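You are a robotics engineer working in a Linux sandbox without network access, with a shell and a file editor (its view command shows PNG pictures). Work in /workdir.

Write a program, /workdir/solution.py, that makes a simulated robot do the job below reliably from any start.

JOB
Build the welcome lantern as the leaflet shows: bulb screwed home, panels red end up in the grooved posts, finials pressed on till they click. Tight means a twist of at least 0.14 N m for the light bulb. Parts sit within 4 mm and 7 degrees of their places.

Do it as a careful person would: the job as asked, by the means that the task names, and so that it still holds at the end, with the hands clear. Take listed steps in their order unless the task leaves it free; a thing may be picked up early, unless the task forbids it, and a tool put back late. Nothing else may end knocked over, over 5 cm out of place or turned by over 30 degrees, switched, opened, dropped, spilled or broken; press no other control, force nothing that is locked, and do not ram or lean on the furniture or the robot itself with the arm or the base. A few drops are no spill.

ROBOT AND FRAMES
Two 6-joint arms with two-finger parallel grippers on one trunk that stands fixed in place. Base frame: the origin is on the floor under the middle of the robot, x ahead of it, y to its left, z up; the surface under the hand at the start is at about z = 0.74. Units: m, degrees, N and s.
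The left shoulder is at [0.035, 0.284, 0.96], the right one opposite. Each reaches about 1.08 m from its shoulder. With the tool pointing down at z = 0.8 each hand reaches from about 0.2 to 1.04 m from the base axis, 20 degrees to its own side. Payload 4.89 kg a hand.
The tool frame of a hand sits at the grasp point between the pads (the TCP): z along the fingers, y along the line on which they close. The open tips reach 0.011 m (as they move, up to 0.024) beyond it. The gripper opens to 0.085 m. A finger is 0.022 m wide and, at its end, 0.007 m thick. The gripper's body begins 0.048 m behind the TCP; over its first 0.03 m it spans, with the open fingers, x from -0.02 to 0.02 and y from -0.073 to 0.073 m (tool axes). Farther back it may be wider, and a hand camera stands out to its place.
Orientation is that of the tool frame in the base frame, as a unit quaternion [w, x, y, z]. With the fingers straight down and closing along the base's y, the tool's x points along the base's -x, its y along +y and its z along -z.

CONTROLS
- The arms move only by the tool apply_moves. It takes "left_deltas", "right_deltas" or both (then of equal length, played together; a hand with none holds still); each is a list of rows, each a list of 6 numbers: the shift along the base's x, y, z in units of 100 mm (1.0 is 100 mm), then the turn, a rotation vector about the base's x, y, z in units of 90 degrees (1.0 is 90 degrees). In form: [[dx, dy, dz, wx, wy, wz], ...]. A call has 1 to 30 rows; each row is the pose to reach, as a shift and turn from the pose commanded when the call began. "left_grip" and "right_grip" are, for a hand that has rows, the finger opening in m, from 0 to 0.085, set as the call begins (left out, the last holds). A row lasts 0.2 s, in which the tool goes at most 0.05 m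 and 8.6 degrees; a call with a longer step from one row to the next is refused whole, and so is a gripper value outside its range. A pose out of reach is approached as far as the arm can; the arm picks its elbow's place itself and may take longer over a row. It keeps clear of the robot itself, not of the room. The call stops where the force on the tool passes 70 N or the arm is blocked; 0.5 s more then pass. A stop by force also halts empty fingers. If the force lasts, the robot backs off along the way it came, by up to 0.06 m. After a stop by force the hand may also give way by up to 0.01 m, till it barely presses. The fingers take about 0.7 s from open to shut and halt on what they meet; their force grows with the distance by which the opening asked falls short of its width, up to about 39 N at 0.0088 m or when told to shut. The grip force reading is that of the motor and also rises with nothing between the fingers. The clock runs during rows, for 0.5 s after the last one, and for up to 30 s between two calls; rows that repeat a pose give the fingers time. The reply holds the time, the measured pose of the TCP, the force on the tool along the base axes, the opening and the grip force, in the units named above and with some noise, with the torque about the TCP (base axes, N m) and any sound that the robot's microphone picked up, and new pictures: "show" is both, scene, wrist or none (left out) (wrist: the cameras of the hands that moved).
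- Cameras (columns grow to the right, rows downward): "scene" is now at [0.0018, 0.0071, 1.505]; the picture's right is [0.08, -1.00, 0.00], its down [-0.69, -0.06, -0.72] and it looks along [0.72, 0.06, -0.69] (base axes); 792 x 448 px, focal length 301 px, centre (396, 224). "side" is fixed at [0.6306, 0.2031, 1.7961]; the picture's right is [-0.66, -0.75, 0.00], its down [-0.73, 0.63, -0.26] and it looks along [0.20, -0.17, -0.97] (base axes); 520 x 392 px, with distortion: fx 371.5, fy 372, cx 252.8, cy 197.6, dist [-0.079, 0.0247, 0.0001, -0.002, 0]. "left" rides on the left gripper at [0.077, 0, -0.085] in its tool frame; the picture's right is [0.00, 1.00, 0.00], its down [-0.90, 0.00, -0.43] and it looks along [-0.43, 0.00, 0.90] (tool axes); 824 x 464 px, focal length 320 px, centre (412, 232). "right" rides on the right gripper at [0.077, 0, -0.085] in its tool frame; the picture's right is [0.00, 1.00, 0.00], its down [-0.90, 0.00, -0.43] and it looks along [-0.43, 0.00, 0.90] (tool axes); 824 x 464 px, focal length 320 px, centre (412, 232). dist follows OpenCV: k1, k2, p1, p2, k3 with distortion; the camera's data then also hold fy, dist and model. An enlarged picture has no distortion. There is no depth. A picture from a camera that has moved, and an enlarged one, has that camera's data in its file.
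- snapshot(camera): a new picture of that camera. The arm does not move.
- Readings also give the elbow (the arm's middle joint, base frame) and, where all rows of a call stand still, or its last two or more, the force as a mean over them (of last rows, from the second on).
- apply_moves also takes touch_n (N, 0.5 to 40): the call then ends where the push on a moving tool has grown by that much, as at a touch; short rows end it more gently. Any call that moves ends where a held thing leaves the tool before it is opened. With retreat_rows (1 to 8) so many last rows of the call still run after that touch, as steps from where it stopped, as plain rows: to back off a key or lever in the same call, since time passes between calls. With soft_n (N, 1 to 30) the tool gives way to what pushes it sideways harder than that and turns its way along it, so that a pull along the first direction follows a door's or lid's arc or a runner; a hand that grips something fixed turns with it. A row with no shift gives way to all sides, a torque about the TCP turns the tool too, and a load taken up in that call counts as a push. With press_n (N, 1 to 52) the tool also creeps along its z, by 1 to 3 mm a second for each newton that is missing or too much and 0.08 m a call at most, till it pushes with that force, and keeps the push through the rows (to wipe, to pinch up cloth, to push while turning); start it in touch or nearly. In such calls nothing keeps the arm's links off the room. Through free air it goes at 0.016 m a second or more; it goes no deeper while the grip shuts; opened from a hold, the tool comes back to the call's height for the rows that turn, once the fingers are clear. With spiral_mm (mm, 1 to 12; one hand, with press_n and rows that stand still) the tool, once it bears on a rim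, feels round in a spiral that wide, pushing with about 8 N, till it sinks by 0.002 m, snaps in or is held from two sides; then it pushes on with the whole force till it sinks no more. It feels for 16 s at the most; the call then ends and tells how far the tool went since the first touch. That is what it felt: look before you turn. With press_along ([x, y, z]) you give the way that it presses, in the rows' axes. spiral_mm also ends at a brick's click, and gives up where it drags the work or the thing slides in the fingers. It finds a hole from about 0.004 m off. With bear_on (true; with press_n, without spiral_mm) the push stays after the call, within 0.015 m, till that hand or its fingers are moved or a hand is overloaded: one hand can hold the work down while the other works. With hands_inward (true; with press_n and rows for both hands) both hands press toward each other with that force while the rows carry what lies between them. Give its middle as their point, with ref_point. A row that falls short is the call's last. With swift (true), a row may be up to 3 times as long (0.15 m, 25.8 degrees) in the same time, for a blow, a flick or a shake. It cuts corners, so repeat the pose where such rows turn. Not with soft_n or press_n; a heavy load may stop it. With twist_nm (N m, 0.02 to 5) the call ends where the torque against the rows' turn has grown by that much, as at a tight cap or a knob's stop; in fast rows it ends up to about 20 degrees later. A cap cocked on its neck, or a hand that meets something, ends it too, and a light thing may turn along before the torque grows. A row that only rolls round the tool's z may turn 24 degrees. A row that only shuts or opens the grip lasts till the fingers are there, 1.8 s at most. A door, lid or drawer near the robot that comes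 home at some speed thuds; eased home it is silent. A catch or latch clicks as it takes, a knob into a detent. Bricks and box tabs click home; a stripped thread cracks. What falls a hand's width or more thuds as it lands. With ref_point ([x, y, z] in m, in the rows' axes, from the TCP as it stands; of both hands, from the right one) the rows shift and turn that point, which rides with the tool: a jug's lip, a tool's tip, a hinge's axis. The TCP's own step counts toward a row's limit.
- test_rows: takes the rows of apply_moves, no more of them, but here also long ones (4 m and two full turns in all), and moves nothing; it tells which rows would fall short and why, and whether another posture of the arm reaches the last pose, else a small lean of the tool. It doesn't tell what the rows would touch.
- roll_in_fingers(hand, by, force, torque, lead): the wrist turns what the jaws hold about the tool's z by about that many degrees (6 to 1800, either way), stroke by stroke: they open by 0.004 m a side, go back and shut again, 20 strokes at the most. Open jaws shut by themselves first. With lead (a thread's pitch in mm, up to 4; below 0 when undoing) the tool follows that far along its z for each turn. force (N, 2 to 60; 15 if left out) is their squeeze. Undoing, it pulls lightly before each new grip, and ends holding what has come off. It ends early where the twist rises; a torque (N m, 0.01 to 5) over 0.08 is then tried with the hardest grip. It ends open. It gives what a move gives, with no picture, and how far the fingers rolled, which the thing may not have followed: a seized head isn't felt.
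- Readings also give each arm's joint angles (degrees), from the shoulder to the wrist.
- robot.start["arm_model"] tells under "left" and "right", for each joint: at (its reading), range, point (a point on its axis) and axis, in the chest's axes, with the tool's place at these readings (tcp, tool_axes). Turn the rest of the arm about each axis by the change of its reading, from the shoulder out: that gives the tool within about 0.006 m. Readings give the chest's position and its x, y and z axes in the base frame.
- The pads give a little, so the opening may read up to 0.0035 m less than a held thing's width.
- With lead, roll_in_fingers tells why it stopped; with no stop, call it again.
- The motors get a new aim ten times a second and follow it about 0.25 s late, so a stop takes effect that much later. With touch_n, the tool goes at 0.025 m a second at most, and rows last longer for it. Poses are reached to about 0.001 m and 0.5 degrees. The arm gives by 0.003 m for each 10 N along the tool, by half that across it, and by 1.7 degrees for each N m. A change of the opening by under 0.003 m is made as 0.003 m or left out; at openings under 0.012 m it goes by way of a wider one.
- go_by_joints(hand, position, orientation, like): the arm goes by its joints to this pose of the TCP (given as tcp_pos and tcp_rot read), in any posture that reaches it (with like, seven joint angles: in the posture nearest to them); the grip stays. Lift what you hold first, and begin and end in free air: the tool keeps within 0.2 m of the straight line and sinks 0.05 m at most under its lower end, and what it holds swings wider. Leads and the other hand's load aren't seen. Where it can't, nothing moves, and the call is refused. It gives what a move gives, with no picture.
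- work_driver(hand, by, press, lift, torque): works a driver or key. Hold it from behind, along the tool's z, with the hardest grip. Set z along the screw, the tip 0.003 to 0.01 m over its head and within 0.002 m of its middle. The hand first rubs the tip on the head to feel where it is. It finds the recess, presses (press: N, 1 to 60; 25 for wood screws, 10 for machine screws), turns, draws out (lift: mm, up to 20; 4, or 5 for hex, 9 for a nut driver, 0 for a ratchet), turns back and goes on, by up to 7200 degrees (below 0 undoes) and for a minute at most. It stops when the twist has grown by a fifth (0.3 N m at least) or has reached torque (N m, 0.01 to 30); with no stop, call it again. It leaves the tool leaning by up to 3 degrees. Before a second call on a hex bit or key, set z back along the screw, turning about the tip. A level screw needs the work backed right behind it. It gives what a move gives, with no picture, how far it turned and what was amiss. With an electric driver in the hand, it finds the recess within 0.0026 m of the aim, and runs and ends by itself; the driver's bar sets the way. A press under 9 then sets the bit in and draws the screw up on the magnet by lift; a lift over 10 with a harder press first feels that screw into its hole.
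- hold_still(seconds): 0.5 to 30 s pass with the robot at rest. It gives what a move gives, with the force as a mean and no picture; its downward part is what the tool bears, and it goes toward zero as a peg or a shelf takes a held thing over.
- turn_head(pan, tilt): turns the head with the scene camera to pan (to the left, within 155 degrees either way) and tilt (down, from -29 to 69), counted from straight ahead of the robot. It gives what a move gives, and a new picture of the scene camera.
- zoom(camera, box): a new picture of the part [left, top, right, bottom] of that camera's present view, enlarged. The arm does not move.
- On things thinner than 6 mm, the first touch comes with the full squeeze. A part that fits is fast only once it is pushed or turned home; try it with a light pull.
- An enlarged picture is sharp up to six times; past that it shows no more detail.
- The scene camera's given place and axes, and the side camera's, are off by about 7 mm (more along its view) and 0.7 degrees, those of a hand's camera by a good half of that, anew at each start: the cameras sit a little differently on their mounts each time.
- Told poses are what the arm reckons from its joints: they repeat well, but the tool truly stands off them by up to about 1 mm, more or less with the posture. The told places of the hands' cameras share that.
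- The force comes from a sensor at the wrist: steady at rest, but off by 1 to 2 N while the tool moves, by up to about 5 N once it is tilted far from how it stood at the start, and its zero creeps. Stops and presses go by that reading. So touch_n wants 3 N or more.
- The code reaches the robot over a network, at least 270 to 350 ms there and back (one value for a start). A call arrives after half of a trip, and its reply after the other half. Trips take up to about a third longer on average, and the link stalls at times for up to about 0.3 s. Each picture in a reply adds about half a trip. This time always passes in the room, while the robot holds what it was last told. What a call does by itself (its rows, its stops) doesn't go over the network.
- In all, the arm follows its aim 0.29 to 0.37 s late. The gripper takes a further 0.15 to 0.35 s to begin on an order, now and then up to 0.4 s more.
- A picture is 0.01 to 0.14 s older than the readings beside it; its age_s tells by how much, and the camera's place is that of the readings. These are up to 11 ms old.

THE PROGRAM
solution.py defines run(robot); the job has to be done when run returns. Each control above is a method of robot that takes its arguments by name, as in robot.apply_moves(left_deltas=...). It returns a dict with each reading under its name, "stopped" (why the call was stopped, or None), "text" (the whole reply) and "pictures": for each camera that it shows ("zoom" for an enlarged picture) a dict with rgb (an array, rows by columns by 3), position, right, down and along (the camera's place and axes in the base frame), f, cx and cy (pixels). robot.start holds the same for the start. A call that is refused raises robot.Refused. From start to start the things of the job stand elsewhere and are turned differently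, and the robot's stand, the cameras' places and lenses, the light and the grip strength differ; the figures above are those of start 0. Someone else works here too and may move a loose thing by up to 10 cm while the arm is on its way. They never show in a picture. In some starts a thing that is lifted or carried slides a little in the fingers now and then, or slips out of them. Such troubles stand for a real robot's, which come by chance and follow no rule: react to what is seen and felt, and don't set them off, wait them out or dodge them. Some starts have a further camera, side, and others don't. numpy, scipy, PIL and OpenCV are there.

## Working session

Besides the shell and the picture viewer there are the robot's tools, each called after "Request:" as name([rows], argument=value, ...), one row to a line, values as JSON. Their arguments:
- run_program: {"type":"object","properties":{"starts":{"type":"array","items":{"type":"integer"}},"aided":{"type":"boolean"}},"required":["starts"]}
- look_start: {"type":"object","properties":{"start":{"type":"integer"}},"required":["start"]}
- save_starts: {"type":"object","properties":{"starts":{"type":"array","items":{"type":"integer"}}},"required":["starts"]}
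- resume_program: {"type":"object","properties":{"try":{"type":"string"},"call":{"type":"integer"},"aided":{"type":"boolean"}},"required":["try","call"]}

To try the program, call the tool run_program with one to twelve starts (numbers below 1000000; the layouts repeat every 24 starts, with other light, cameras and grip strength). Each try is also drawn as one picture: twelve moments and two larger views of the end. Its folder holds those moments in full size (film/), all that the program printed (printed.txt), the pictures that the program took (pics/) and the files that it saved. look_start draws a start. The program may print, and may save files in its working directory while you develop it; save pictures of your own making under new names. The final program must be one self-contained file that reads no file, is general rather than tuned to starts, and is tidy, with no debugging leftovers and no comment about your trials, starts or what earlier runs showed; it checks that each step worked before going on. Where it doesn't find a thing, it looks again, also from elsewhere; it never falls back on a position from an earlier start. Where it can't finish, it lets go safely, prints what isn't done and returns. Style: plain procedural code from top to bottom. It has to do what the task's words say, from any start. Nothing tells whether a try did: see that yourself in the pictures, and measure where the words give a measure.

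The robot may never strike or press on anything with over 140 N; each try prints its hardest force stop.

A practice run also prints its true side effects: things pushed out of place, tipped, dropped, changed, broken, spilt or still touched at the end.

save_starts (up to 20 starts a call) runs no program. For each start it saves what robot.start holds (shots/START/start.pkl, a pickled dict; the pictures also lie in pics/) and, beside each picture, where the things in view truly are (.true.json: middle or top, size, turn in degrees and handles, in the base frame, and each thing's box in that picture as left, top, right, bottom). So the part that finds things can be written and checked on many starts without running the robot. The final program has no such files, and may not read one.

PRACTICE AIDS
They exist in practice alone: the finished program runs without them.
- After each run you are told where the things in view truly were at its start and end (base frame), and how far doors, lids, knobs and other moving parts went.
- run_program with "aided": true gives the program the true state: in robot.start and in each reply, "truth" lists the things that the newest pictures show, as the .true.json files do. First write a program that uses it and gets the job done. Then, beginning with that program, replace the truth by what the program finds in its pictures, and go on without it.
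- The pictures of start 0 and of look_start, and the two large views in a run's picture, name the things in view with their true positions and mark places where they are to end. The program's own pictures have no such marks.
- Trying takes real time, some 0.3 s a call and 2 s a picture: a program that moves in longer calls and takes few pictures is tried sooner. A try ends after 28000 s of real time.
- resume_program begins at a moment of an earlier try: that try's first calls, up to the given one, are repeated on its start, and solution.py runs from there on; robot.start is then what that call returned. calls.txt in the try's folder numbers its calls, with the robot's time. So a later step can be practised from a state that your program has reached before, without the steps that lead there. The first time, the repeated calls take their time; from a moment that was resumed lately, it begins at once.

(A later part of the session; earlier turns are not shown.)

```bash
cd /workdir && sed -n 1850,2290p solution.py
```

```text
    note_if_seated(name)


# ---------------------------------------------------------------- parts that no grip reaches

def on_fingertips(yaw, tilt, width):
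    """The tool pose in which the fingertips, at this opening, stand on the origin."""
    return shift(z=0.011 * abs(np.sin(np.radians(tilt)))) @ pointing(yaw, tilt) @ shift(z=-fingertip(width))


def strokes(name):
    """Ways to push a part toward the open, as (cost, first and last place of the fingertips)."""
    T = things[name]
    skin, centre = extent(name, T), middle(name, T) * [1, 1, 0]
    shadow = skin * [1, 1, 0] + (TABLE + 0.003) * Z
    tips = np.vstack([circle(0.009, z, n=8) for z in (0, 0.02, 0.04)])
    # The light spacer goes along with what lies on it, so such a part is pushed only a little.
    on_spacer = distance_to(extent("spacer", things["spacer"]), name, T).min() < 0.003
    backs, lengths = np.arange(0, 0.11, 0.002), np.arange(0.02, 0.045 if on_spacer else 0.19, 0.01)
    sunk = min(distance_to_things(skin, [name]).min(), 0) - 0.002
    for direction, aside in itertools.product(circle(1, 0), (0, -0.006, 0.006)):
        moves = lengths[:, None, None] * direction
        ends = centre + moves[:, 0]
        free = np.logical_and.accumulate(distance_to_things(skin + moves, [name]).min(1) > sunk)
        reach = np.min([np.linalg.norm((ends - shoulder(hand))[:, :2], axis=1) for hand in SIDE], 0)
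        room = distance_to_things(shadow + moves, [name]).min(1)
        costs = (10 * abs(lengths - 0.04) + 4 * rise(-room, -0.05, 0) + 2 * (room < 0.003)
                 + 30 * np.maximum(reach - 0.8, 0) + 20 * rise(-inland(ends), -0.09, -0.02)
                 + 200 * abs(aside) + 0.3 * tries["shove " + name] * chance.random())
        for height in np.arange(TABLE + 0.0015, skin[:, 2].max() - 0.0015, 0.002):
            trail = centre + aside * np.cross(Z, direction) + height * Z - backs[:, None] * direction
            met = distance_to(trail[:, None] + np.arange(0.0015, 0.02, 0.002)[:, None] * Z, name, T).min(1) < 0.0003
            if not met.any():
                continue
            way = trail[met][-1] + np.r_[-0.02, -0.01, 0, lengths - 0.008][:, None] * direction
            clear = np.logical_and.accumulate(distance_to_things(way[:, None] + tips, [name]).min(1) > 0.001)[3:]
            if (free & clear).any():
                k = np.where(free & clear, costs, np.inf).argmin()
                yield costs[k], way[0], way[k + 3]
            if (clear >= free).all():
                break


def shove(name):
    """Pushes a part with the shut fingertips off what it leans on, out of a corner, or nearer."""
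    turns = np.array([on_fingertips(yaw, tilt, 0) for yaw in range(0, 360, 15) for tilt in range(-60, 61, 15)])
    best = (np.inf, None)
    for (cost, first, last), hand in itertools.product(sorted(strokes(name), key=lambda stroke: stroke[0]), SIDE):
        poses = shift(*first) @ turns
        costs = cost + awkwardness(hand, poses, 0, []) / 4 + strain(hand, poses @ STANDOFF) / 20
        for point in np.linspace(first, last, 7)[1:]:
            left = costs < best[0]
            costs[left] += awkwardness(hand, shift(*point) @ turns[left], 0, [name]) / 24
        if costs.min() < best[0]:
            best = (costs.min(), (hand, poses[costs.argmin()], last - first))
    if best[1] is None:
        raise Trouble(f"the {kind_of(name)} is out of reach")
    hand, G, motion = best[1]
    tries["shove " + name] += 1
    park(OTHER[hand])
    travel(hand, G @ STANDOFF, 0)
    set_grip(hand, 0)
    del things[name]
    if straight(hand, G, 0.004, touch_n=4):
        G = shift(z=0.001) @ tool(hand)
    settle(hand, G)
    straight(hand, shift(*motion) @ G, 0.005, touch_n=7)
    straight(hand, shift(*-0.004 * unit(motion)) @ tool(hand) @ STANDOFF, 0.008, touch_n=10)


# A panel is too wide for the fingers, so one that lies flat is dragged till its red end juts over the table's edge.
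# Its state is a turn, a distance from that edge and a place along it, counted in steps.
TURNS, DEPTHS, ALONG = np.arange(-180, 180, 15), np.arange(0.026, 0.56, 0.01), np.arange(-0.62, 0.625, 0.01)
# It follows the fingertips round only while it also moves on.
MOVES = [(a, i * (1 + abs(a)), j * (1 + abs(a))) for a in (-1, 0, 1) for i in (-1, 0, 1) for j in (-1, 0, 1) if i or j]
DRAG_GAP = 0.079


def flat_pose(angle, depth, along):
    return now["table"] @ shift(depth, along) @ turn(Z, angle) @ RESTING["panel"][0]


def flat_state(T):
    local = inv(now["table"]) @ T
    across = np.cross(local[:3, 0], Z) * np.sign(local[2, 1])
    return heading(across), *middle("panel", local)[:2]


def lies_flat(T):
    return abs(T[2, 1]) > 0.997 and middle("panel", T)[2] < TABLE + 0.006


def drag_costs(name):
    """For each state of the panel, how much it is to be shunned. Small parts count little: they can be laid aside."""
    fine = lattice(np.arange(-0.064, 0.65, 0.005), np.arange(-0.71, 0.712, 0.005), [0.003]).reshape(143, -1, 3)
    points, inner = apply(now["table"], fine), np.s_[18:17 + 2 * len(DEPTHS):2, 18:17 + 2 * len(ALONG):2]
    any_room, room = [distance_to_things(points, [name] + others).astype(np.float32) for others in ([], small_loose_parts())]
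    far = 8 * rise(np.min([np.linalg.norm((points - shoulder(hand))[..., :2], axis=2) for hand in SIDE], 0), 0.9, 1.02)
    costs = []
    for angle in TURNS:
        footprint = np.zeros((35, 35), np.uint8)
        corners = 17 + apply(turn(Z, angle), oblong(0.064, 0.049, 0))[:, 1::-1] / 0.005
        cv2.fillConvexPoly(footprint, corners.round().astype(np.int32), 1)
        gap, any_gap = cv2.erode(room, footprint), cv2.erode(any_room, footprint)
        overlap = cv2.filter2D(rise(-room, -0.005, 0), -1, footprint / footprint.sum())
        cost = (1 + far + 2 * rise(-any_gap, -0.012, 0) + 2 * rise(-gap, -0.02, 0) + 60 * rise(-gap, -0.004, 0)
                + 1500 * overlap)
        costs.append(cost[inner] + 20 * (DEPTHS[:, None] < 0.07) * (abs(wrap(angle - 180)) > 15))
    return np.array(costs)


def way_to_edge(name):
    """The states through which the panel is best dragged to a place where a hand can take it."""
    costs = drag_costs(name)
    offered = np.array([flat_pose(180, DEPTHS[0], y) for y in ALONG])
    grips = [offered @ shift(z=-0.012) @ S @ pointing(0, tilt) @ shift(z=-0.016)
             for S in QUARTERS[::2] for tilt in (0, -22, 22)]
    values = np.full(np.add(costs.shape, (0, 4, 4)), np.inf)
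    inner = values[:, 2:-2, 2:-2]
    taking = np.min([awkwardness(hand, G, gap_for(name), [name], 98) + strain(hand, G @ STANDOFF, 98)
                     for hand in SIDE for G in grips], 0)
    inner[0, 0] = costs[0, 0] + 5 * np.maximum.reduce([np.roll(taking, k) for k in (-1, 0, 1)])
    for _, (a, i, j) in itertools.product(range(30), MOVES):
        onward = np.roll(values, -a, 0)[:, 2 + i:2 + i + len(DEPTHS), 2 + j:2 + j + len(ALONG)]
        np.minimum(inner, onward + costs * np.hypot(i, j), out=inner)
    angle, depth, along = flat_state(things[name])
    way = [(abs(wrap(TURNS - angle)).argmin(), abs(DEPTHS - depth).argmin(), abs(ALONG - along).argmin())]
    while way[-1][:2] != (0, 0):
        a, i, j = way[-1]
        way.append(min((((a + da) % len(TURNS), i + di, j + dj) for da, di, dj in MOVES),
                       key=lambda s: values[s[0], s[1] + 2, s[2] + 2] + costs[way[-1]] * np.hypot(s[1] - i, s[2] - j)))
        if len(way) > 100 or not np.isfinite(values[way[-1][0], way[-1][1] + 2, way[-1][2] + 2]):
            raise Trouble("there is no way to drag the panel")
    return [(TURNS[a], DEPTHS[i], ALONG[j]) for a, i, j in way]


def choose_press(name, motions):
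    """The hand and pose in which the open fingertips best take the panel through these motions; and how many of them."""
    T = things[name]
    face = T @ shift(z=-0.064) @ turn(X, -90 * np.sign(T[2, 1])) @ shift(z=0.002)
    tips, best = oblong(0.011, DRAG_GAP / 2 + 0.007, 0), (np.inf, None)
    feet = [shift(x, y) @ S for x in (0, -0.015, 0.015, -0.035, 0.035)
            for y in (0, -0.015, 0.015, -0.03, 0.03, -0.048, 0.048) for S in SPINS[::2]]
    feet = [F for F in feet if (abs(apply(F, tips)[:, :2]) < (0.047, 0.06)).all()]
    choices = [(face @ F, face @ F @ on_fingertips(0, tilt, DRAG_GAP), (tilt / 25) ** 2 + 400 * (F[:2, 3] ** 2).sum())
               for F in feet for tilt in range(-45, 46, 15)]
    feet, poses, extra = map(np.array, zip(*choices))
    for hand in SIDE:
        costs = extra + strain(hand, shift(z=0.04) @ poses)
        for count, M in enumerate([UPRIGHT] + motions):
            costs[inland(placed(M @ feet, tips)).min(1) < 0.008] = np.inf
            left = np.isfinite(costs)
            costs[left] += awkwardness(hand, M @ poses[left], DRAG_GAP, [name]) / 4
            if count and costs.min() - 3 * count < best[0]:
                best = (costs.min() - 3 * count, (hand, poses[costs.argmin()], count))
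    if best[1] is None:
        raise Trouble("the fallen panel is out of reach")
    return best[1]


def drag_stroke(name, way):
    """Presses the fingertips lightly on the panel, and drags it over the first steps of the way."""
    T = things[name]
    motions = [flat_pose(*step) @ inv(T) for step in way[1:6] or way]
    hand, G, count = choose_press(name, motions)
    park(OTHER[hand])
    travel(hand, shift(z=0.025) @ G, DRAG_GAP)
    straight(hand, shift(z=-0.005) @ G, 0.003, touch_n=3)
    pressing = {"press_n": 5, "press_along": [0, 0, -1]}
    play(hand, [tool(hand)] * 3, **pressing)
    corners = [M @ tool(hand) for M in [UPRIGHT] + motions[:count]]
    play(hand, [P for A, B in zip(corners, corners[1:]) for P in between(A, B, 0.005)] + corners[-1:], **pressing)
    things[name] = flat_pose(*flat_state(tool(hand) @ inv(corners[0]) @ T))
    straight(hand, shift(z=0.05) @ tool(hand), touch_n=8)
    return hand


def drag_to_edge(name):
    """Drags a flat panel to the table's edge, looking after each stroke."""
    things[name] = flat_pose(*flat_state(things[name]))
    for _ in range(14):
        way = way_to_edge(name)
        swept = np.vstack([extent(name, flat_pose(*step)) for step in way[2:] or way])
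        for other in small_loose_parts():
            if distance_to(swept, other, things[other]).min() < 0.002 and tries["clear " + other] < 2:
                tries["clear " + other] += 1
                return lay_aside(other, swept)
        hand = drag_stroke(name, way)
        T = things[name]
        view = take_picture(hand, extent(name, T), 0.03)
        guesses = [turn_about(T, a, middle(name, T)) for a in sorted(range(-45, 46, 3), key=abs)]
        things[name], share = best_fit(name, guesses, [view], UPRIGHT, (0.005, 0.005, 0, 0, 0, 5), (X, Y), 0.025)
        if share < 0.5:
            del things[name]
            raise Trouble("the panel did not follow the fingers")
        angle, depth, _ = flat_state(things[name])
        if abs(wrap(angle - 180)) < 9 and depth < DEPTHS[0] + 0.006:
            return


def rescue_panel(name):
    """Brings a fallen panel a step nearer to where its red end can be taken."""
    goals = [(flat_pose(angle, depth, y) @ S, abs(wrap(angle - 180)) / 90)
             for y in np.arange(-0.55, 0.56, 0.05) for S in QUARTERS[::2]
             for angle, depth in ((180, 0.026), (90, 0.014), (-90, 0.014), (0, 0.026))]
    goals = [(P, cost) for P, cost in goals if distance_to_things(extent(name, P), [name]).min() > 0.02]
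    if lies_flat(things[name]):
        drag_to_edge(name)
    elif choose(name, goals, 0.015) and (hand := take(name, lambda: goals, 0.015)):
        set_down(hand, goals)
    else:
        shove(name)


# ---------------------------------------------------------------- the steps of the job

ORDER = ("ring", "bulb", "post", "panel", "frame", "finial")
BUILDING_SPOT = np.array([0.71, 0.0])


def tool_over(point, name, width, beyond, tilts=(0,)):
    """The hand and the pose, as upright as may be, that put a point so far beyond the TCP at this place on a part."""
    best = (np.inf, None, None)
    poses = np.array([at(point, pointing(yaw, tilt)) for yaw in range(-90, 91, 15) for tilt in tilts]) @ shift(z=-beyond)
    for hand in SIDE:
        costs = awkwardness(hand, poses, width, [name]) + strain(hand, shift(z=0.04) @ poses) + lean(poses @ DOWN) / 3
        if costs.min() < best[0]:
            best = (costs.min(), hand, poses[costs.argmin()])
    if best[1] is None:
        raise Trouble(f"the {kind_of(name)} is out of reach")
    park(OTHER[best[1]])
    return best[1:]


def find_base_again(hand):
    """Measures the base after it was handled, which may have turned it."""
    B = things["base"]
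    view = look_from_elsewhere(hand, "base", B, [])
    B, share = best_fit("base", [turn_about(B, a) for a in sorted(range(-32, 33, 4), key=abs)], [view], UPRIGHT,
                        (0.01, 0.01, 0, 0, 0, 5), (X, Y), 0.012)
    if share < 0.55:
        del things["base"]
        raise Trouble("the base is not where it was seen")
    place_base(B)


def bring_base_near():
    """Sets the base where both hands reach all round the lantern."""
    small = {name: things.pop(name) for name in small_loose_parts()}
    spots = free_spots("base", BUILDING_SPOT, 0.12)
    things.update(small)
    if not spots or farthest(spots[0]) > farthest(things["base"][:3, 3]) - 0.02:
        return

    def in_the_way(name):
        return name not in things or np.linalg.norm((middle(name, things[name]) - spots[0])[:2]) < 0.135

    for name in filter(in_the_way, small):
        lay_aside(name, spots[0] + lattice(*[np.linspace(-0.11, 0.11, 5)] * 2, [0]))
    if any(map(in_the_way, small)):
        raise Trouble("the spot for the base may not be clear yet")
    goals = [(at(spots[0] + 0.03 * Z, things["base"]), 0)]
    hand = take("base", lambda: goals, 0.025)
    if hand is not None:
        set_down(hand, goals, 0.006)
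        find_base_again(hand)


def farthest(point):
    return max(np.linalg.norm((point - shoulder(hand))[:2]) for hand in SIDE)


def bulb_height(hand):
    """How far the middle of the globe is above the base."""
    T = things["bulb"]
    view = look_from_elsewhere(hand, "bulb", T, [], SLANTED)
    seat = mounted.pop("bulb")
    place_base(things["base"])
    B, _ = fit_base(dict(view, around={}), 0.003)
    T, _ = best_fit("bulb", [B @ shift(z=0.062)], [dict(view, around={"base": B})], UPRIGHT,
                    (0.0003, 0.0003, 0.005, 0, 0, 0), (Z, 0 * Z), 0.008)
    mounted["bulb"] = seat
    place_base(things["base"])
    return T[2, 3] - B[2, 3]


def tighten_bulb():
    """Screws the bulb in till it is tight, and looks whether it has gone down all the way."""
    hand, G = tool_over(things["bulb"][:3, 3], "bulb", 0.06, 0.004)
    travel(hand, shift(z=0.045) @ G, 0.06)
    straight(hand, shift(z=0.02) @ G)
    settle(hand, shift(z=0.02) @ G)
    stopped = straight(hand, G, 0.004, touch_n=6)
    for _ in range(5):
        stopped = stopped or call("roll_in_fingers", hand=hand, by=600, force=15, torque=0.22, lead=2.8)["stopped"]
    straight(hand, shift(z=0.05) @ tool(hand), grip=0.06)
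    find_base_again(hand)
    height = bulb_height(hand)
    mounted["bulb"] = (0, shift(z=height))
    place_base(things["base"])
    if "hold nothing" in (stopped or ""):
        del mounted["bulb"], things["bulb"]
        place_base(things["base"])
    if "torque asked for" not in (stopped or "") or height > 0.0635:
        raise Trouble("the bulb is not screwed home")


def press_finial(name):
    """Presses a finial with the shut fingertips, harder and harder, till it clicks."""
    hand, G = tool_over(things[name][:3, 3] + 0.025 * Z, name, 0, fingertip(0), (0, 7, 14, 21))
    travel(hand, shift(z=0.03) @ G, 0)
    set_grip(hand, 0)
    now["clicked"] = False
    high = lower(hand, G)
    for push in (12, 20, 28, 36, 44, 52, 52):
        if now["clicked"] or not -0.003 < high < 0.007:
            break
        play(hand, [tool(hand)] * 4, press_n=push, press_along=[0, 0, -1])
    home = now["clicked"] or -0.003 < high < 0.007 and tool(hand)[2, 3] - G[2, 3] < 0.0008
    # The first rise is partly used up in taking the push off the arm.
    for _ in range(2):
        straight(hand, shift(z=0.03) @ G, 0.006)
    if not home:
        del mounted[name], things[name]
        place_base(things["base"])
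        raise Trouble("a finial did not click")


def get_to_know_the_table():
    """Finds the large things, calibrates both hands' cameras on the base, and then finds everything."""
    views = look_round(tries["survey"] > 1)
    things.clear()
    locate(views, NAMES[:5])
    for hand in SIDE:
        calibrate(hand)
    B = things["base"]
    things.clear()
    locate(views, NAMES)
    place_base(B if apart(B, things["base"])[0] < 0.01 else things["base"])


def look_again():
    """Finds what is lost, and what may have been pushed."""
    views = look_round(True)
    for name in [name for name in LARGE_THINGS if name in things and name not in mounted]:
        things[name], share = best_fit(name, [things[name]], views, UPRIGHT, (0.003, 0.003, 0, 0, 0, 3), (X, Y), 0.006)
        if share < 0.62:
            del things[name]
    lost = [name for name in NAMES if name not in things and kind_of(name) in PLACES and name not in mounted]
    for name in small_loose_parts():
        del things[name]
    if "base" not in things:
        for name in mounted:
            things.pop(name, None)
        locate(views, ["base"])
        done.discard("base")
    place_base(min((things["base"] @ Q for Q in QUARTERS), key=lambda B: apart(B, now["base was"])[1]))
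    locate(views, NAMES, lost)


def next_step(last):
    """The next thing to do, as (title, function, arguments); None when all is done."""
    if "survey" not in done:
        return "survey", get_to_know_the_table, ()
    search = "search", look_again, ()
    if "base" not in things or last == "trouble" or last != "search" and any(name not in things for name in NAMES):
        return search
    if "base" not in done and not mounted and farthest(things["base"][:3, 3]) > 0.79 and tries["base"] < 8:
        return "base", bring_base_near, ()
    for kind in ORDER:
        now["turn"] = kind
        names = [name for name in NAMES if kind_of(name) == kind]
        for name in names:
            if name in mounted and f"{name} fast" not in done and kind in ("bulb", "finial"):
                return (f"{name} fast", tighten_bulb, ()) if kind == "bulb" else (f"{name} fast", press_finial, (name,))
        loose = [name for name in names if name in things and name not in mounted]
        if loose:
            name = min(loose, key=lambda name: (not seat_of(name), tries[name] // 4))
            return name, mount, (name,)
        if any(name not in things for name in names):
            return search
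    return None


def feel_along(hand, goal):
    """A gentle straight move that goes as far as it can."""
    with contextlib.suppress(Trouble):
        straight(hand, goal, 0.006, touch_n=5 if hand in held else 10)


def back_off(hand):
    """Draws the hand back along its fingers; where it would catch on something that way, also aside, or not at all."""
    def room(goal):
        way = np.array([T] + between(T, goal, 0.005))
        return min(clearance(hand, posture(hand, way), opening(hand), grazing=True).min().round(3), 0.003)

    T = tool(hand)
    goals = [shift(*aside) @ T @ STANDOFF for aside in (0.01 * Z, *circle(0.03, 0.01, n=8))]
    feel_along(hand, max(goals + [T], key=room))


def come_clear():
    """Puts back what a hand holds, or else lowers it onto what is under it, and draws both hands away."""
    for hand in SIDE:
        if hand not in held and opening(hand) < 0.08 and tool(hand)[2, 3] < TABLE + 0.35:
            back_off(hand)
    for hand, (name, _) in list(held.items()):
        with contextlib.suppress(Trouble):
            park(OTHER[hand])
            put_back(hand)
        if hand in held:
            feel_along(hand, shift(z=-0.25) @ tool(hand))
        if hand in held:
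            with contextlib.suppress(Trouble):
                let_go(hand)
            del things[name]
    for hand in SIDE:
        try:
            park(hand)
        except Trouble:
            back_off(hand)


def run(robot):
    """Takes the steps in the leaflet's order. After a trouble it comes clear, looks round anew and tries again."""
    now.update(robot.start, robot=robot, table=shift(0.45, 0, TABLE))
    title = None
    while (step := next_step(title)) and tries[step[0]] < (30 if step[0] == "search" else 12):
        title, action, arguments = step
        tries[title] += 1
        try:
            action(*arguments)
            done.add(title)
        except (Trouble, LookupError, ValueError) as trouble:
            print(f"{title}: {trouble}")
            come_clear()
            title = "trouble"
    come_clear()
    undone = [name for name in NAMES if kind_of(name) in ORDER
              and (name not in mounted or kind_of(name) in ("bulb", "finial") and f"{name} fast" not in done)]
    print("Not done: " + ", ".join(undone) if undone else "The lantern is built.")
```

Request:
run_program(starts=[240,241,242,243,244,245,246,247,248,249,250,251])

```text
start 240: the program ran to its end; ended at 1691 s after 662 calls; force stops 0; side effects: none; picture: runs/063_start240/film.png
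truly, at the start (base frame, m): lantern base middle [0.751, -0.001, 0.768], turned -118.0 degrees; brass ring middle [0.634, -0.237, 0.747], turned -141.0 degrees; grooved post middle [0.871, 0.448, 0.828], turned -89.0 degrees; silk panel middle [0.863, -0.199, 0.809], turned -2.0 degrees; grooved post middle [0.872, 0.398, 0.828], turned 1.0 degrees; silk panel middle [0.861, -0.249, 0.809], turned -2.0 degrees; grooved post middle [0.873, 0.348, 0.828], turned -89.0 degrees; silk panel middle [0.859, -0.298, 0.809], turned -2.0 degrees; grooved post middle [0.874, 0.298, 0.828], turned 91.0 degrees; silk panel middle [0.857, -0.343, 0.809], turned -2.0 degrees; top frame middle [0.695, 0.281, 0.758], turned -96.0 degrees; light bulb middle [0.933, 0.158, 0.756], turned 88.0 degrees; brass finial middle [0.726, 0.149, 0.749], turned -85.0 degrees; brass finial middle [1.037, 0.008, 0.749], turned 134.0 degrees; brass finial middle [0.651, -0.135, 0.749], turned -126.0 degrees; brass finial middle [0.64, -0.329, 0.749], turned -75.0 degrees
truly, at the end (base frame, m): lantern base middle [0.71, 0.0, 0.768], turned -119.0 degrees; brass ring middle [0.709, 0.0, 0.777], turned -91.0 degrees; grooved post middle [0.731, -0.075, 0.836], turned 62.0 degrees; silk panel middle [0.661, 0.027, 0.834], turned 61.0 degrees; grooved post middle [0.784, 0.021, 0.836], turned 151.0 degrees; silk panel middle [0.683, -0.047, 0.834], turned -29.0 degrees; grooved post middle [0.689, 0.075, 0.836], turned -119.0 degrees; silk panel middle [0.758, -0.027, 0.834], turned 61.0 degrees; grooved post middle [0.635, -0.021, 0.836], turned -29.0 degrees; silk panel middle [0.737, 0.048, 0.834], turned -29.0 degrees; top frame middle [0.709, 0.0, 0.904], turned -119.0 degrees; light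 bulb middle [0.71, 0.0, 0.815], turned 9.0 degrees; brass finial middle [0.635, -0.021, 0.921], turned -164.0 degrees; brass finial middle [0.784, 0.021, 0.921], turned -179.0 degrees; brass finial middle [0.731, -0.075, 0.921], turned -100.0 degrees; brass finial middle [0.689, 0.075, 0.921], turned -149.0 degrees
The lantern is built.

start 241: the program ran to its end; ended at 1850 s after 686 calls; force stops 0; side effects: none; picture: runs/063_start241/film.png
truly, at the start (base frame, m): lantern base middle [0.868, 0.059, 0.768], turned -9.0 degrees; brass ring middle [0.676, 0.111, 0.747], turned 85.0 degrees; grooved post middle [0.952, 0.393, 0.828], turned -114.0 degrees; silk panel middle [0.894, -0.173, 0.809], turned 9.0 degrees; grooved post middle [0.932, 0.347, 0.828], turned -24.0 degrees; silk panel middle [0.902, -0.222, 0.809], turned 9.0 degrees; grooved post middle [0.911, 0.301, 0.828], turned -114.0 degrees; silk panel middle [0.909, -0.272, 0.809], turned 9.0 degrees; grooved post middle [0.891, 0.256, 0.828], turned 66.0 degrees; silk panel middle [0.916, -0.316, 0.809], turned 9.0 degrees; top frame middle [0.713, 0.256, 0.758], turned -84.0 degrees; light bulb middle [0.718, -0.02, 0.756], turned -147.0 degrees; brass finial middle [0.758, -0.218, 0.749], turned -74.0 degrees; brass finial middle [0.612, -0.099, 0.749], turned 18.0 degrees; brass finial middle [0.616, -0.236, 0.752], turned -110.0 degrees; brass finial middle [0.778, -0.279, 0.749], turned 76.0 degrees
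truly, at the end (base frame, m): lantern base middle [0.71, 0.0, 0.768], turned -14.0 degrees; brass ring middle [0.71, 0.0, 0.777], turned 87.0 degrees; grooved post middle [0.777, 0.041, 0.836], turned 166.0 degrees; silk panel middle [0.698, -0.053, 0.834], turned -14.0 degrees; grooved post middle [0.751, -0.066, 0.836], turned 76.0 degrees; silk panel middle [0.658, 0.013, 0.834], turned 77.0 degrees; grooved post middle [0.67, 0.066, 0.836], turned -105.0 degrees; silk panel middle [0.763, -0.012, 0.834], turned 77.0 degrees; grooved post middle [0.644, -0.04, 0.836], turned -14.0 degrees; silk panel middle [0.723, 0.053, 0.834], turned -14.0 degrees; top frame middle [0.71, 0.0, 0.904], turned -104.0 degrees; light bulb middle [0.71, 0.0, 0.815], turned 11.0 degrees; brass finial middle [0.751, -0.066, 0.921], turned -164.0 degrees; brass finial middle [0.644, -0.041, 0.921], turned 16.0 degrees; brass finial middle [0.777, 0.041, 0.921], turned -90.0 degrees; brass finial middle [0.67, 0.066, 0.921], turned -164.0 degrees
bulb: the bulb is not where it was seen
bulb: the bulb is not where it was seen
bulb: the bulb is not where it was seen
The lantern is built.

start 242: the program ran to its end; ended at 1872 s after 725 calls; force stops 0; side effects: none; picture: runs/063_start242/film.png
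truly, at the start (base frame, m): lantern base middle [0.849, 0.062, 0.768], turned -171.0 degrees; brass ring middle [0.825, 0.29, 0.747], turned 91.0 degrees; grooved post middle [0.926, 0.453, 0.828], turned -93.0 degrees; silk panel middle [0.853, -0.148, 0.809], turned 1.0 degrees; grooved post middle [0.923, 0.403, 0.828], turned -3.0 degrees; silk panel middle [0.855, -0.198, 0.809], turned 1.0 degrees; grooved post middle [0.921, 0.353, 0.828], turned -93.0 degrees; silk panel middle [0.856, -0.248, 0.809], turned 1.0 degrees; grooved post middle [0.918, 0.303, 0.828], turned 87.0 degrees; silk panel middle [0.857, -0.292, 0.809], turned 1.0 degrees; top frame middle [0.703, 0.362, 0.758], turned -87.0 degrees; light bulb middle [0.755, 0.238, 0.756], turned 44.0 degrees; brass finial middle [0.789, -0.076, 0.749], turned 0.0 degrees; brass finial middle [0.97, -0.058, 0.749], turned 4.0 degrees; brass finial middle [0.667, -0.207, 0.752], turned -73.0 degrees; brass finial middle [0.752, -0.221, 0.749], turned 58.0 degrees
truly, at the end (base frame, m): lantern base middle [0.711, 0.0, 0.768], turned -173.0 degrees; brass ring middle [0.712, 0.0, 0.777], turned 42.0 degrees; grooved post middle [0.663, -0.061, 0.836], turned 7.0 degrees; silk panel middle [0.719, -0.054, 0.834], turned 8.0 degrees; grooved post middle [0.773, -0.047, 0.836], turned 97.0 degrees; silk panel middle [0.656, -0.007, 0.834], turned 97.0 degrees; grooved post middle [0.759, 0.062, 0.836], turned -172.0 degrees; silk panel middle [0.766, 0.007, 0.834], turned 97.0 degrees; grooved post middle [0.65, 0.048, 0.836], turned -83.0 degrees; silk panel middle [0.705, 0.056, 0.834], turned -173.0 degrees; top frame middle [0.711, 0.0, 0.904], turned -83.0 degrees; light bulb middle [0.711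, 0.0, 0.815], turned 154.0 degrees; brass finial middle [0.759, 0.062, 0.921], turned -173.0 degrees; brass finial middle [0.663, -0.061, 0.921], turned -114.0 degrees; brass finial middle [0.773, -0.047, 0.921], turned -54.0 degrees; brass finial middle [0.65, 0.048, 0.921], turned 135.0 degrees
panel 2: the panel slipped out of the fingers
panel 3: the panel slipped out of the fingers
The lantern is built.

start 243: the program ran to its end; ended at 1703 s after 668 calls; force stops 0; side effects: none; picture: runs/063_start243/film.png
truly, at the start (base frame, m): lantern base middle [0.839, 0.019, 0.768], turned 170.0 degrees; brass ring middle [0.706, -0.079, 0.747], turned -104.0 degrees; grooved post middle [0.878, 0.36, 0.828], turned -87.0 degrees; silk panel middle [0.93, -0.25, 0.809], turned 8.0 degrees; grooved post middle [0.881, 0.31, 0.828], turned 3.0 degrees; silk panel middle [0.937, -0.299, 0.809], turned 8.0 degrees; grooved post middle [0.884, 0.26, 0.828], turned -87.0 degrees; silk panel middle [0.944, -0.349, 0.809], turned 8.0 degrees; grooved post middle [0.886, 0.211, 0.828], turned 93.0 degrees; silk panel middle [0.95, -0.393, 0.809], turned 8.0 degrees; top frame middle [0.724, 0.235, 0.758], turned -104.0 degrees; light bulb middle [0.966, 0.157, 0.756], turned -159.0 degrees; brass finial middle [0.868, -0.123, 0.749], turned 61.0 degrees; brass finial middle [0.998, -0.129, 0.749], turned 3.0 degrees; brass finial middle [0.696, -0.213, 0.752], turned -90.0 degrees; brass finial middle [0.67, -0.395, 0.749], turned -37.0 degrees
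truly, at the end (base frame, m): lantern base middle [0.709, 0.0, 0.768], turned 168.0 degrees; brass ring middle [0.709, 0.0, 0.777], turned -105.0 degrees; grooved post middle [0.644, -0.042, 0.836], turned -12.0 degrees; silk panel middle [0.697, -0.054, 0.834], turned -12.0 degrees; grooved post middle [0.667, 0.066, 0.836], turned -103.0 degrees; silk panel middle [0.655, 0.012, 0.834], turned 77.0 degrees; grooved post middle [0.774, 0.042, 0.836], turned 167.0 degrees; silk panel middle [0.72, 0.054, 0.834], turned -12.0 degrees; grooved post middle [0.751, -0.065, 0.836], turned 78.0 degrees; silk panel middle [0.762, -0.011, 0.834], turned 78.0 degrees; top frame middle [0.709, 0.001, 0.904], turned -103.0 degrees; light bulb middle [0.709, 0.0, 0.815], turned -155.0 degrees; brass finial middle [0.774, 0.042, 0.921], turned -89.0 degrees; brass finial middle [0.643, -0.042, 0.921], turned -41.0 degrees; brass finial middle [0.667, 0.066, 0.921], turned -136.0 degrees; brass finial middle [0.751, -0.065, 0.921], turned -156.0 degrees
finial 1: the finial slipped out of the fingers
The lantern is built.

start 244: the program ran to its end; ended at 2466 s after 885 calls; force stops 0; side effects: wl finial1 on the floor; picture: runs/063_start244/film.png
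truly, at the start (base frame, m): lantern base middle [0.813, -0.089, 0.768], turned -73.0 degrees; brass ring middle [0.676, -0.295, 0.747], turned 33.0 degrees; grooved post middle [0.862, 0.286, 0.828], turned -90.0 degrees; silk panel middle [0.943, -0.308, 0.809], turned -22.0 degrees; grooved post middle [0.862, 0.236, 0.828], turned 0.0 degrees; silk panel middle [0.924, -0.354, 0.809], turned -22.0 degrees; grooved post middle [0.862, 0.186, 0.828], turned -90.0 degrees; silk panel middle [0.905, -0.4, 0.809], turned -22.0 degrees; grooved post middle [0.863, 0.136, 0.828], turned 90.0 degrees; silk panel middle [0.888, -0.441, 0.809], turned -22.0 degrees; top frame middle [0.672, 0.142, 0.758], turned -95.0 degrees; light bulb middle [0.981, 0.132, 0.756], turned -16.0 degrees; brass finial middle [0.745, -0.231, 0.749], turned -61.0 degrees; brass finial middle [0.666, -0.069, 0.749], turned -42.0 degrees; brass finial middle [0.69, -0.236, 0.752], turned -91.0 degrees; brass finial middle [0.632, -0.448, 0.749], turned 174.0 degrees
truly, at the end (base frame, m): lantern base middle [0.71, -0.06, 0.768], turned -74.0 degrees; brass ring middle [0.711, -0.06, 0.777], turned 80.0 degrees; grooved post middle [0.643, -0.022, 0.836], turned -74.0 degrees; silk panel middle [0.763, -0.044, 0.834], turned 106.0 degrees; grooved post middle [0.748, 0.008, 0.836], turned -164.0 degrees; silk panel middle [0.726, -0.112, 0.834], turned 16.0 degrees; grooved post middle [0.778, -0.097, 0.836], turned 107.0 degrees; silk panel middle [0.695, -0.007, 0.834], turned 16.0 degrees; grooved post middle [0.673, -0.128, 0.836], turned 16.0 degrees; silk panel middle [0.657, -0.075, 0.834], turned 106.0 degrees; top frame middle [0.71, -0.059, 0.904], turned -74.0 degrees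; light bulb middle [0.71, -0.06, 0.815], turned 143.0 degrees; brass finial middle [0.423, -0.239, 0.009], turned 90.0 degrees; brass finial middle [0.673, -0.128, 0.921], turned -1.0 degrees; brass finial middle [0.748, 0.008, 0.921], turned -71.0 degrees; brass finial middle [0.643, -0.022, 0.921], turned 151.0 degrees
finial 1: the finial slipped out of the fingers
finial 4: the finial is not where it was seen
finial 4: the finial is not where it was seen
finial 4: the finial is not where it was seen
finial 4: the finial is not where it was seen
finial 4: the finial is not where it was seen
finial 4: the finial is not where it was seen
finial 4: the finial is not where it was seen
finial 4: the finial is not where it was seen
finial 4: the finial is not where it was seen
finial 4: the finial is not where it was seen
Not done: finial 4

start 245: the program ran to its end; ended at 1903 s after 578 calls; force stops 0; side effects: none; picture: runs/063_start245/film.png
truly, at the start (base frame, m): lantern base middle [0.718, 0.118, 0.768], turned -84.0 degrees; brass ring middle [0.607, 0.375, 0.747], turned 5.0 degrees; grooved post middle [0.904, 0.436, 0.828], turned -84.0 degrees; silk panel middle [0.889, -0.069, 0.809], turned -12.0 degrees; grooved post middle [0.91, 0.386, 0.828], turned 6.0 degrees; silk panel middle [0.878, -0.118, 0.809], turned -12.0 degrees; grooved post middle [0.915, 0.336, 0.828], turned -84.0 degrees; silk panel middle [0.868, -0.167, 0.809], turned -12.0 degrees; grooved post middle [0.92, 0.286, 0.828], turned 96.0 degrees; silk panel middle [0.858, -0.21, 0.809], turned -12.0 degrees; top frame middle [0.759, 0.327, 0.758], turned -76.0 degrees; light bulb middle [0.889, 0.059, 0.756], turned -43.0 degrees; brass finial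 middle [0.904, 0.162, 0.749], turned -101.0 degrees; brass finial middle [0.99, 0.132, 0.749], turned -75.0 degrees; brass finial middle [0.674, -0.041, 0.749], turned 157.0 degrees; brass finial middle [0.783, -0.32, 0.749], turned -10.0 degrees
truly, at the end (base frame, m): lantern base middle [0.708, -0.001, 0.768], turned -86.0 degrees; brass ring middle [0.708, -0.001, 0.777], turned -11.0 degrees; grooved post middle [0.657, -0.06, 0.836], turned 3.0 degrees; silk panel middle [0.894, -0.072, 0.809], turned -10.0 degrees; grooved post middle [0.767, -0.052, 0.836], turned 93.0 degrees; silk panel middle [0.885, -0.119, 0.809], turned -10.0 degrees; grooved post middle [0.65, 0.05, 0.836], turned -87.0 degrees; silk panel middle [0.876, -0.169, 0.809], turned -10.0 degrees; grooved post middle [0.816, -0.105, 0.75], turned -8.0 degrees; silk panel middle [0.869, -0.21, 0.809], turned -10.0 degrees; top frame middle [0.759, 0.327, 0.758], turned -76.0 degrees; light bulb middle [0.708, -0.001, 0.815], turned 133.0 degrees; brass finial middle [0.904, 0.162, 0.749], turned -101.0 degrees; brass finial middle [0.99, 0.132, 0.749], turned -75.0 degrees; brass finial middle [0.7, -0.304, 0.749], turned -56.0 degrees; brass finial middle [0.783, -0.32, 0.749], turned -10.0 degrees
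post 1: the post slipped out of the fingers
post 1: the post is not where it was seen
post 1: the grooves of a post cannot be made out
post 1: the grooves of a post cannot be made out
post 1: the grooves of a post cannot be made out
post 1: the grooves of a post cannot be made out
Not done: frame, panel 1, panel 2, panel 3, panel 4, post 1, finial 1, finial 2, finial 3, finial 4

start 246: the program ran to its end; ended at 1924 s after 723 calls; force stops 0; side effects: none; picture: runs/063_start246/film.png
truly, at the start (base frame, m): lantern base middle [0.893, -0.014, 0.768], turned 148.0 degrees; brass ring middle [0.734, -0.095, 0.747], turned -12.0 degrees; grooved post middle [0.908, 0.452, 0.828], turned -96.0 degrees; silk panel middle [0.944, -0.213, 0.809], turned -40.0 degrees; grooved post middle [0.903, 0.402, 0.828], turned -6.0 degrees; silk panel middle [0.912, -0.252, 0.809], turned -40.0 degrees; grooved post middle [0.898, 0.352, 0.828], turned -96.0 degrees; silk panel middle [0.88, -0.29, 0.809], turned -40.0 degrees; grooved post middle [0.892, 0.302, 0.828], turned 84.0 degrees; silk panel middle [0.851, -0.324, 0.809], turned -40.0 degrees; top frame middle [0.725, 0.209, 0.758], turned -88.0 degrees; light bulb middle [0.956, 0.275, 0.762], turned 15.0 degrees; brass finial middle [0.702, 0.053, 0.749], turned 68.0 degrees; brass finial middle [0.611, -0.006, 0.749], turned -63.0 degrees; brass finial middle [0.642, -0.249, 0.752], turned -62.0 degrees; brass finial middle [0.712, -0.397, 0.749], turned -155.0 degrees
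truly, at the end (base frame, m): lantern base middle [0.709, 0.001, 0.768], turned 146.0 degrees; brass ring middle [0.709, 0.001, 0.777], turned -6.0 degrees; grooved post middle [0.725, -0.076, 0.836], turned 57.0 degrees; silk panel middle [0.678, -0.046, 0.834], turned -34.0 degrees; grooved post middle [0.695, 0.077, 0.836], turned -125.0 degrees; silk panel middle [0.74, 0.045, 0.834], turned -34.0 degrees; grooved post middle [0.786, 0.016, 0.836], turned 147.0 degrees; silk panel middle [0.755, -0.03, 0.834], turned 56.0 degrees; grooved post middle [0.633, -0.014, 0.836], turned -34.0 degrees; silk panel middle [0.664, 0.031, 0.834], turned 56.0 degrees; top frame middle [0.709, 0.001, 0.904], turned -124.0 degrees; light bulb middle [0.709, 0.001, 0.815], turned 143.0 degrees; brass finial middle [0.786, 0.016, 0.921], turned 89.0 degrees; brass finial middle [0.633, -0.014, 0.921], turned 177.0 degrees; brass finial middle [0.695, 0.077, 0.921], turned 24.0 degrees; brass finial middle [0.725, -0.076, 0.921], turned -167.0 degrees
base: the finial slipped out of the fingers
finial 3: the finial slipped out of the fingers
The lantern is built.

start 247: the program ran to its end; ended at 1692 s after 680 calls; force stops 0; side effects: none; picture: runs/063_start247/film.png
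truly, at the start (base frame, m): lantern base middle [0.814, -0.089, 0.768], turned 111.0 degrees; brass ring middle [0.682, -0.231, 0.747], turned 75.0 degrees; grooved post middle [0.959, 0.327, 0.828], turned -94.0 degrees; silk panel middle [0.924, -0.28, 0.809], turned -13.0 degrees; grooved post middle [0.955, 0.277, 0.828], turned -4.0 degrees; silk panel middle [0.913, -0.328, 0.809], turned -13.0 degrees; grooved post middle [0.952, 0.227, 0.828], turned -94.0 degrees; silk panel middle [0.902, -0.377, 0.809], turned -13.0 degrees; grooved post middle [0.948, 0.177, 0.828], turned 86.0 degrees; silk panel middle [0.891, -0.42, 0.809], turned -13.0 degrees; top frame middle [0.691, 0.229, 0.758], turned -63.0 degrees; light bulb middle [0.67, 0.056, 0.756], turned -57.0 degrees; brass finial middle [0.775, -0.221, 0.749], turned 123.0 degrees; brass finial middle [0.955, -0.035, 0.749], turned 165.0 degrees; brass finial middle [0.621, -0.216, 0.752], turned -59.0 degrees; brass finial middle [0.748, -0.357, 0.749], turned 0.0 degrees
truly, at the end (base frame, m): lantern base middle [0.709, 0.0, 0.768], turned 110.0 degrees; brass ring middle [0.71, 0.0, 0.777], turned 65.0 degrees; grooved post middle [0.639, 0.033, 0.836], turned -70.0 degrees; silk panel middle [0.761, 0.019, 0.834], turned 111.0 degrees; grooved post middle [0.677, -0.07, 0.836], turned 19.0 degrees; silk panel middle [0.658, -0.019, 0.834], turned 110.0 degrees; grooved post middle [0.742, 0.07, 0.836], turned -160.0 degrees; silk panel middle [0.691, 0.051, 0.834], turned 20.0 degrees; grooved post middle [0.78, -0.032, 0.836], turned 110.0 degrees; silk panel middle [0.729, -0.051, 0.834], turned 21.0 degrees; top frame middle [0.709, 0.0, 0.904], turned -70.0 degrees; light bulb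 middle [0.709, 0.0, 0.815], turned 53.0 degrees; brass finial middle [0.639, 0.033, 0.921], turned 154.0 degrees; brass finial middle [0.677, -0.07, 0.921], turned -104.0 degrees; brass finial middle [0.78, -0.032, 0.921], turned -42.0 degrees; brass finial middle [0.742, 0.07, 0.921], turned -63.0 degrees
post 2: the post slipped out of the fingers
The lantern is built.

start 248: the program ran to its end; ended at 2711 s after 913 calls; force stops 0; side effects: wl finial1 on the floor; picture: runs/063_start248/film.png
truly, at the start (base frame, m): lantern base middle [0.874, 0.068, 0.768], turned -100.0 degrees; brass ring middle [0.845, -0.128, 0.747], turned -66.0 degrees; grooved post middle [0.908, 0.422, 0.828], turned -85.0 degrees; silk panel middle [0.888, -0.232, 0.809], turned 17.0 degrees; grooved post middle [0.912, 0.372, 0.828], turned 5.0 degrees; silk panel middle [0.902, -0.28, 0.809], turned 17.0 degrees; grooved post middle [0.916, 0.323, 0.828], turned -85.0 degrees; silk panel middle [0.917, -0.328, 0.809], turned 17.0 degrees; grooved post middle [0.921, 0.273, 0.828], turned 95.0 degrees; silk panel middle [0.929, -0.371, 0.809], turned 17.0 degrees; top frame middle [0.692, 0.278, 0.758], turned -117.0 degrees; light bulb middle [0.679, 0.105, 0.756], turned 20.0 degrees; brass finial middle [0.766, -0.159, 0.749], turned -25.0 degrees; brass finial middle [0.646, -0.041, 0.749], turned 47.0 degrees; brass finial middle [0.778, -0.253, 0.749], turned -12.0 degrees; brass finial middle [0.788, -0.406, 0.749], turned -74.0 degrees
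truly, at the end (base frame, m): lantern base middle [0.711, 0.0, 0.768], turned -100.0 degrees; brass ring middle [0.711, 0.0, 0.777], turned -87.0 degrees; grooved post middle [0.647, -0.044, 0.836], turned -10.0 degrees; silk panel middle [0.702, -0.053, 0.834], turned -10.0 degrees; grooved post middle [0.666, 0.064, 0.836], turned -101.0 degrees; silk panel middle [0.765, -0.01, 0.834], turned 80.0 degrees; grooved post middle [0.774, 0.045, 0.836], turned 170.0 degrees; silk panel middle [0.656, 0.01, 0.834], turned 80.0 degrees; grooved post middle [0.755, -0.063, 0.836], turned 80.0 degrees; silk panel middle [0.72, 0.054, 0.834], turned -10.0 degrees; top frame middle [0.711, 0.001, 0.904], turned -100.0 degrees; light bulb middle [0.711, 0.0, 0.815], turned 52.0 degrees; brass finial middle [0.635, -0.263, 0.009], turned 134.0 degrees; brass finial middle [0.774, 0.045, 0.921], turned 139.0 degrees; brass finial middle [0.666, 0.064, 0.921], turned -155.0 degrees; brass finial middle [0.647, -0.044, 0.921], turned -160.0 degrees
frame: the frame slipped out of the fingers
finial 2: the finial slipped out of the fingers
finial 4: the finial is not where it was seen
finial 4: the finial is out of reach
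finial 4: the finial is not where it was seen
finial 4: the finial is out of reach
finial 4: the finial is not where it was seen
finial 4: the finial is not where it was seen
finial 4: the finial is not where it was seen
finial 4: the finial is not where it was seen
finial 4: the finial is not where it was seen
finial 4: the finial is not where it was seen
finial 4: the finial is not where it was seen
finial 4: the finial is not where it was seen
Not done: finial 4

start 249: the program ran to its end; ended at 2120 s after 767 calls; force stops 0; side effects: none; picture: runs/063_start249/film.png
truly, at the start (base frame, m): lantern base middle [0.844, -0.065, 0.768], turned -102.0 degrees; brass ring middle [0.635, -0.26, 0.747], turned -80.0 degrees; grooved post middle [0.88, 0.351, 0.828], turned -92.0 degrees; silk panel middle [0.863, -0.262, 0.809], turned 0.0 degrees; grooved post middle [0.878, 0.301, 0.828], turned -2.0 degrees; silk panel middle [0.864, -0.312, 0.809], turned 0.0 degrees; grooved post middle [0.876, 0.251, 0.828], turned -92.0 degrees; silk panel middle [0.864, -0.362, 0.809], turned 0.0 degrees; grooved post middle [0.874, 0.201, 0.828], turned 88.0 degrees; silk panel middle [0.864, -0.407, 0.809], turned 0.0 degrees; top frame middle [0.702, 0.204, 0.758], turned -106.0 degrees; light bulb middle [1.003, 0.096, 0.756], turned 78.0 degrees; brass finial middle [0.928, -0.182, 0.749], turned 84.0 degrees; brass finial middle [0.7, -0.13, 0.749], turned -161.0 degrees; brass finial middle [0.706, -0.344, 0.749], turned -165.0 degrees; brass finial middle [0.748, -0.388, 0.749], turned -100.0 degrees
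truly, at the end (base frame, m): lantern base middle [0.71, -0.009, 0.768], turned -100.0 degrees; brass ring middle [0.71, -0.01, 0.777], turned -9.0 degrees; grooved post middle [0.647, -0.054, 0.836], turned -10.0 degrees; silk panel middle [0.701, -0.064, 0.834], turned -9.0 degrees; grooved post middle [0.664, 0.054, 0.836], turned -100.0 degrees; silk panel middle [0.655, 0.0, 0.834], turned 81.0 degrees; grooved post middle [0.773, 0.036, 0.836], turned 169.0 degrees; silk panel middle [0.719, 0.045, 0.834], turned 170.0 degrees; grooved post middle [0.755, -0.073, 0.836], turned 80.0 degrees; silk panel middle [0.764, -0.019, 0.834], turned 81.0 degrees; top frame middle [0.709, -0.009, 0.904], turned -99.0 degrees; light bulb middle [0.71, -0.009, 0.815], turned -173.0 degrees; brass finial middle [0.664, 0.054, 0.921], turned -23.0 degrees; brass finial middle [0.755, -0.073, 0.921], turned 60.0 degrees; brass finial middle [0.647, -0.054, 0.921], turned -159.0 degrees; brass finial middle [0.773, 0.036, 0.921], turned -160.0 degrees
ring: the ring slipped out of the fingers
panel 3: the panel slipped out of the fingers
finial 1: the finial slipped out of the fingers
The lantern is built.

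start 250: the program ran to its end; ended at 1489 s after 594 calls; force stops 0; side effects: none; picture: runs/063_start250/film.png
truly, at the start (base frame, m): lantern base middle [0.809, -0.04, 0.768], turned 32.0 degrees; brass ring middle [0.787, -0.195, 0.747], turned -36.0 degrees; grooved post middle [0.89, 0.315, 0.828], turned -83.0 degrees; silk panel middle [0.899, -0.292, 0.809], turned -1.0 degrees; grooved post middle [0.897, 0.266, 0.828], turned 7.0 degrees; silk panel middle [0.898, -0.342, 0.809], turned -1.0 degrees; grooved post middle [0.903, 0.216, 0.828], turned -83.0 degrees; silk panel middle [0.897, -0.392, 0.809], turned -1.0 degrees; grooved post middle [0.909, 0.167, 0.828], turned 97.0 degrees; silk panel middle [0.896, -0.436, 0.809], turned -1.0 degrees; top frame middle [0.695, 0.172, 0.758], turned -98.0 degrees; light bulb middle [0.988, 0.041, 0.756], turned 79.0 degrees; brass finial middle [0.667, -0.014, 0.749], turned 76.0 degrees; brass finial middle [0.704, -0.229, 0.749], turned 139.0 degrees; brass finial middle [0.678, -0.292, 0.749], turned 38.0 degrees; brass finial middle [0.723, -0.508, 0.749], turned -94.0 degrees
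truly, at the end (base frame, m): lantern base middle [0.709, -0.03, 0.768], turned 22.0 degrees; brass ring middle [0.709, -0.03, 0.777], turned -4.0 degrees; grooved post middle [0.678, -0.101, 0.836], turned 22.0 degrees; silk panel middle [0.658, -0.05, 0.834], turned -69.0 degrees; grooved post middle [0.74, 0.041, 0.836], turned -159.0 degrees; silk panel middle [0.689, 0.021, 0.834], turned 21.0 degrees; grooved post middle [0.781, -0.061, 0.836], turned 111.0 degrees; silk panel middle [0.729, -0.081, 0.834], turned 22.0 degrees; grooved post middle [0.638, 0.001, 0.836], turned -69.0 degrees; silk panel middle [0.76, -0.01, 0.834], turned -69.0 degrees; top frame middle [0.709, -0.03, 0.904], turned -158.0 degrees; light bulb middle [0.709, -0.03, 0.815], turned -168.0 degrees; brass finial middle [0.678, -0.101, 0.921], turned 3.0 degrees; brass finial middle [0.638, 0.001, 0.921], turned 156.0 degrees; brass finial middle [0.781, -0.061, 0.921], turned -156.0 degrees; brass finial middle [0.74, 0.041, 0.921], turned -158.0 degrees
The lantern is built.

start 251: the program ran to its end; ended at 1887 s after 707 calls; force stops 0; side effects: none; picture: runs/063_start251/film.png
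truly, at the start (base frame, m): lantern base middle [0.859, 0.147, 0.768], turned -151.0 degrees; brass ring middle [0.896, -0.006, 0.747], turned 103.0 degrees; grooved post middle [0.925, 0.523, 0.828], turned -107.0 degrees; silk panel middle [0.874, -0.099, 0.809], turned -4.0 degrees; grooved post middle [0.91, 0.475, 0.828], turned -17.0 degrees; silk panel middle [0.87, -0.148, 0.809], turned -4.0 degrees; grooved post middle [0.895, 0.427, 0.828], turned -107.0 degrees; silk panel middle [0.867, -0.198, 0.809], turned -4.0 degrees; grooved post middle [0.88, 0.38, 0.828], turned 73.0 degrees; silk panel middle [0.864, -0.243, 0.809], turned -4.0 degrees; top frame middle [0.708, 0.419, 0.758], turned -67.0 degrees; light bulb middle [0.669, 0.203, 0.756], turned -124.0 degrees; brass finial middle [0.606, 0.003, 0.749], turned 151.0 degrees; brass finial middle [0.715, 0.035, 0.749], turned -53.0 degrees; brass finial middle [0.705, -0.14, 0.749], turned 178.0 degrees; brass finial middle [1.006, -0.302, 0.749], turned -112.0 degrees
truly, at the end (base frame, m): lantern base middle [0.711, 0.0, 0.768], turned -153.0 degrees; brass ring middle [0.711, 0.0, 0.777], turned 81.0 degrees; grooved post middle [0.636, 0.024, 0.836], turned -62.0 degrees; silk panel middle [0.759, 0.025, 0.834], turned 117.0 degrees; grooved post middle [0.734, 0.074, 0.836], turned -154.0 degrees; silk panel middle [0.685, 0.05, 0.834], turned 27.0 degrees; grooved post middle [0.784, -0.023, 0.836], turned 117.0 degrees; silk panel middle [0.662, -0.025, 0.834], turned -63.0 degrees; grooved post middle [0.687, -0.074, 0.836], turned 27.0 degrees; silk panel middle [0.735, -0.049, 0.834], turned 27.0 degrees; top frame middle [0.711, 0.0, 0.904], turned -153.0 degrees; light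 bulb middle [0.711, 0.0, 0.815], turned 162.0 degrees; brass finial middle [0.636, 0.024, 0.921], turned 139.0 degrees; brass finial middle [0.734, 0.074, 0.921], turned 12.0 degrees; brass finial middle [0.784, -0.023, 0.921], turned 179.0 degrees; brass finial middle [0.687, -0.074, 0.921], turned -46.0 degrees
base: the finial slipped out of the fingers
post 2: the post slipped out of the fingers
The lantern is built.
```

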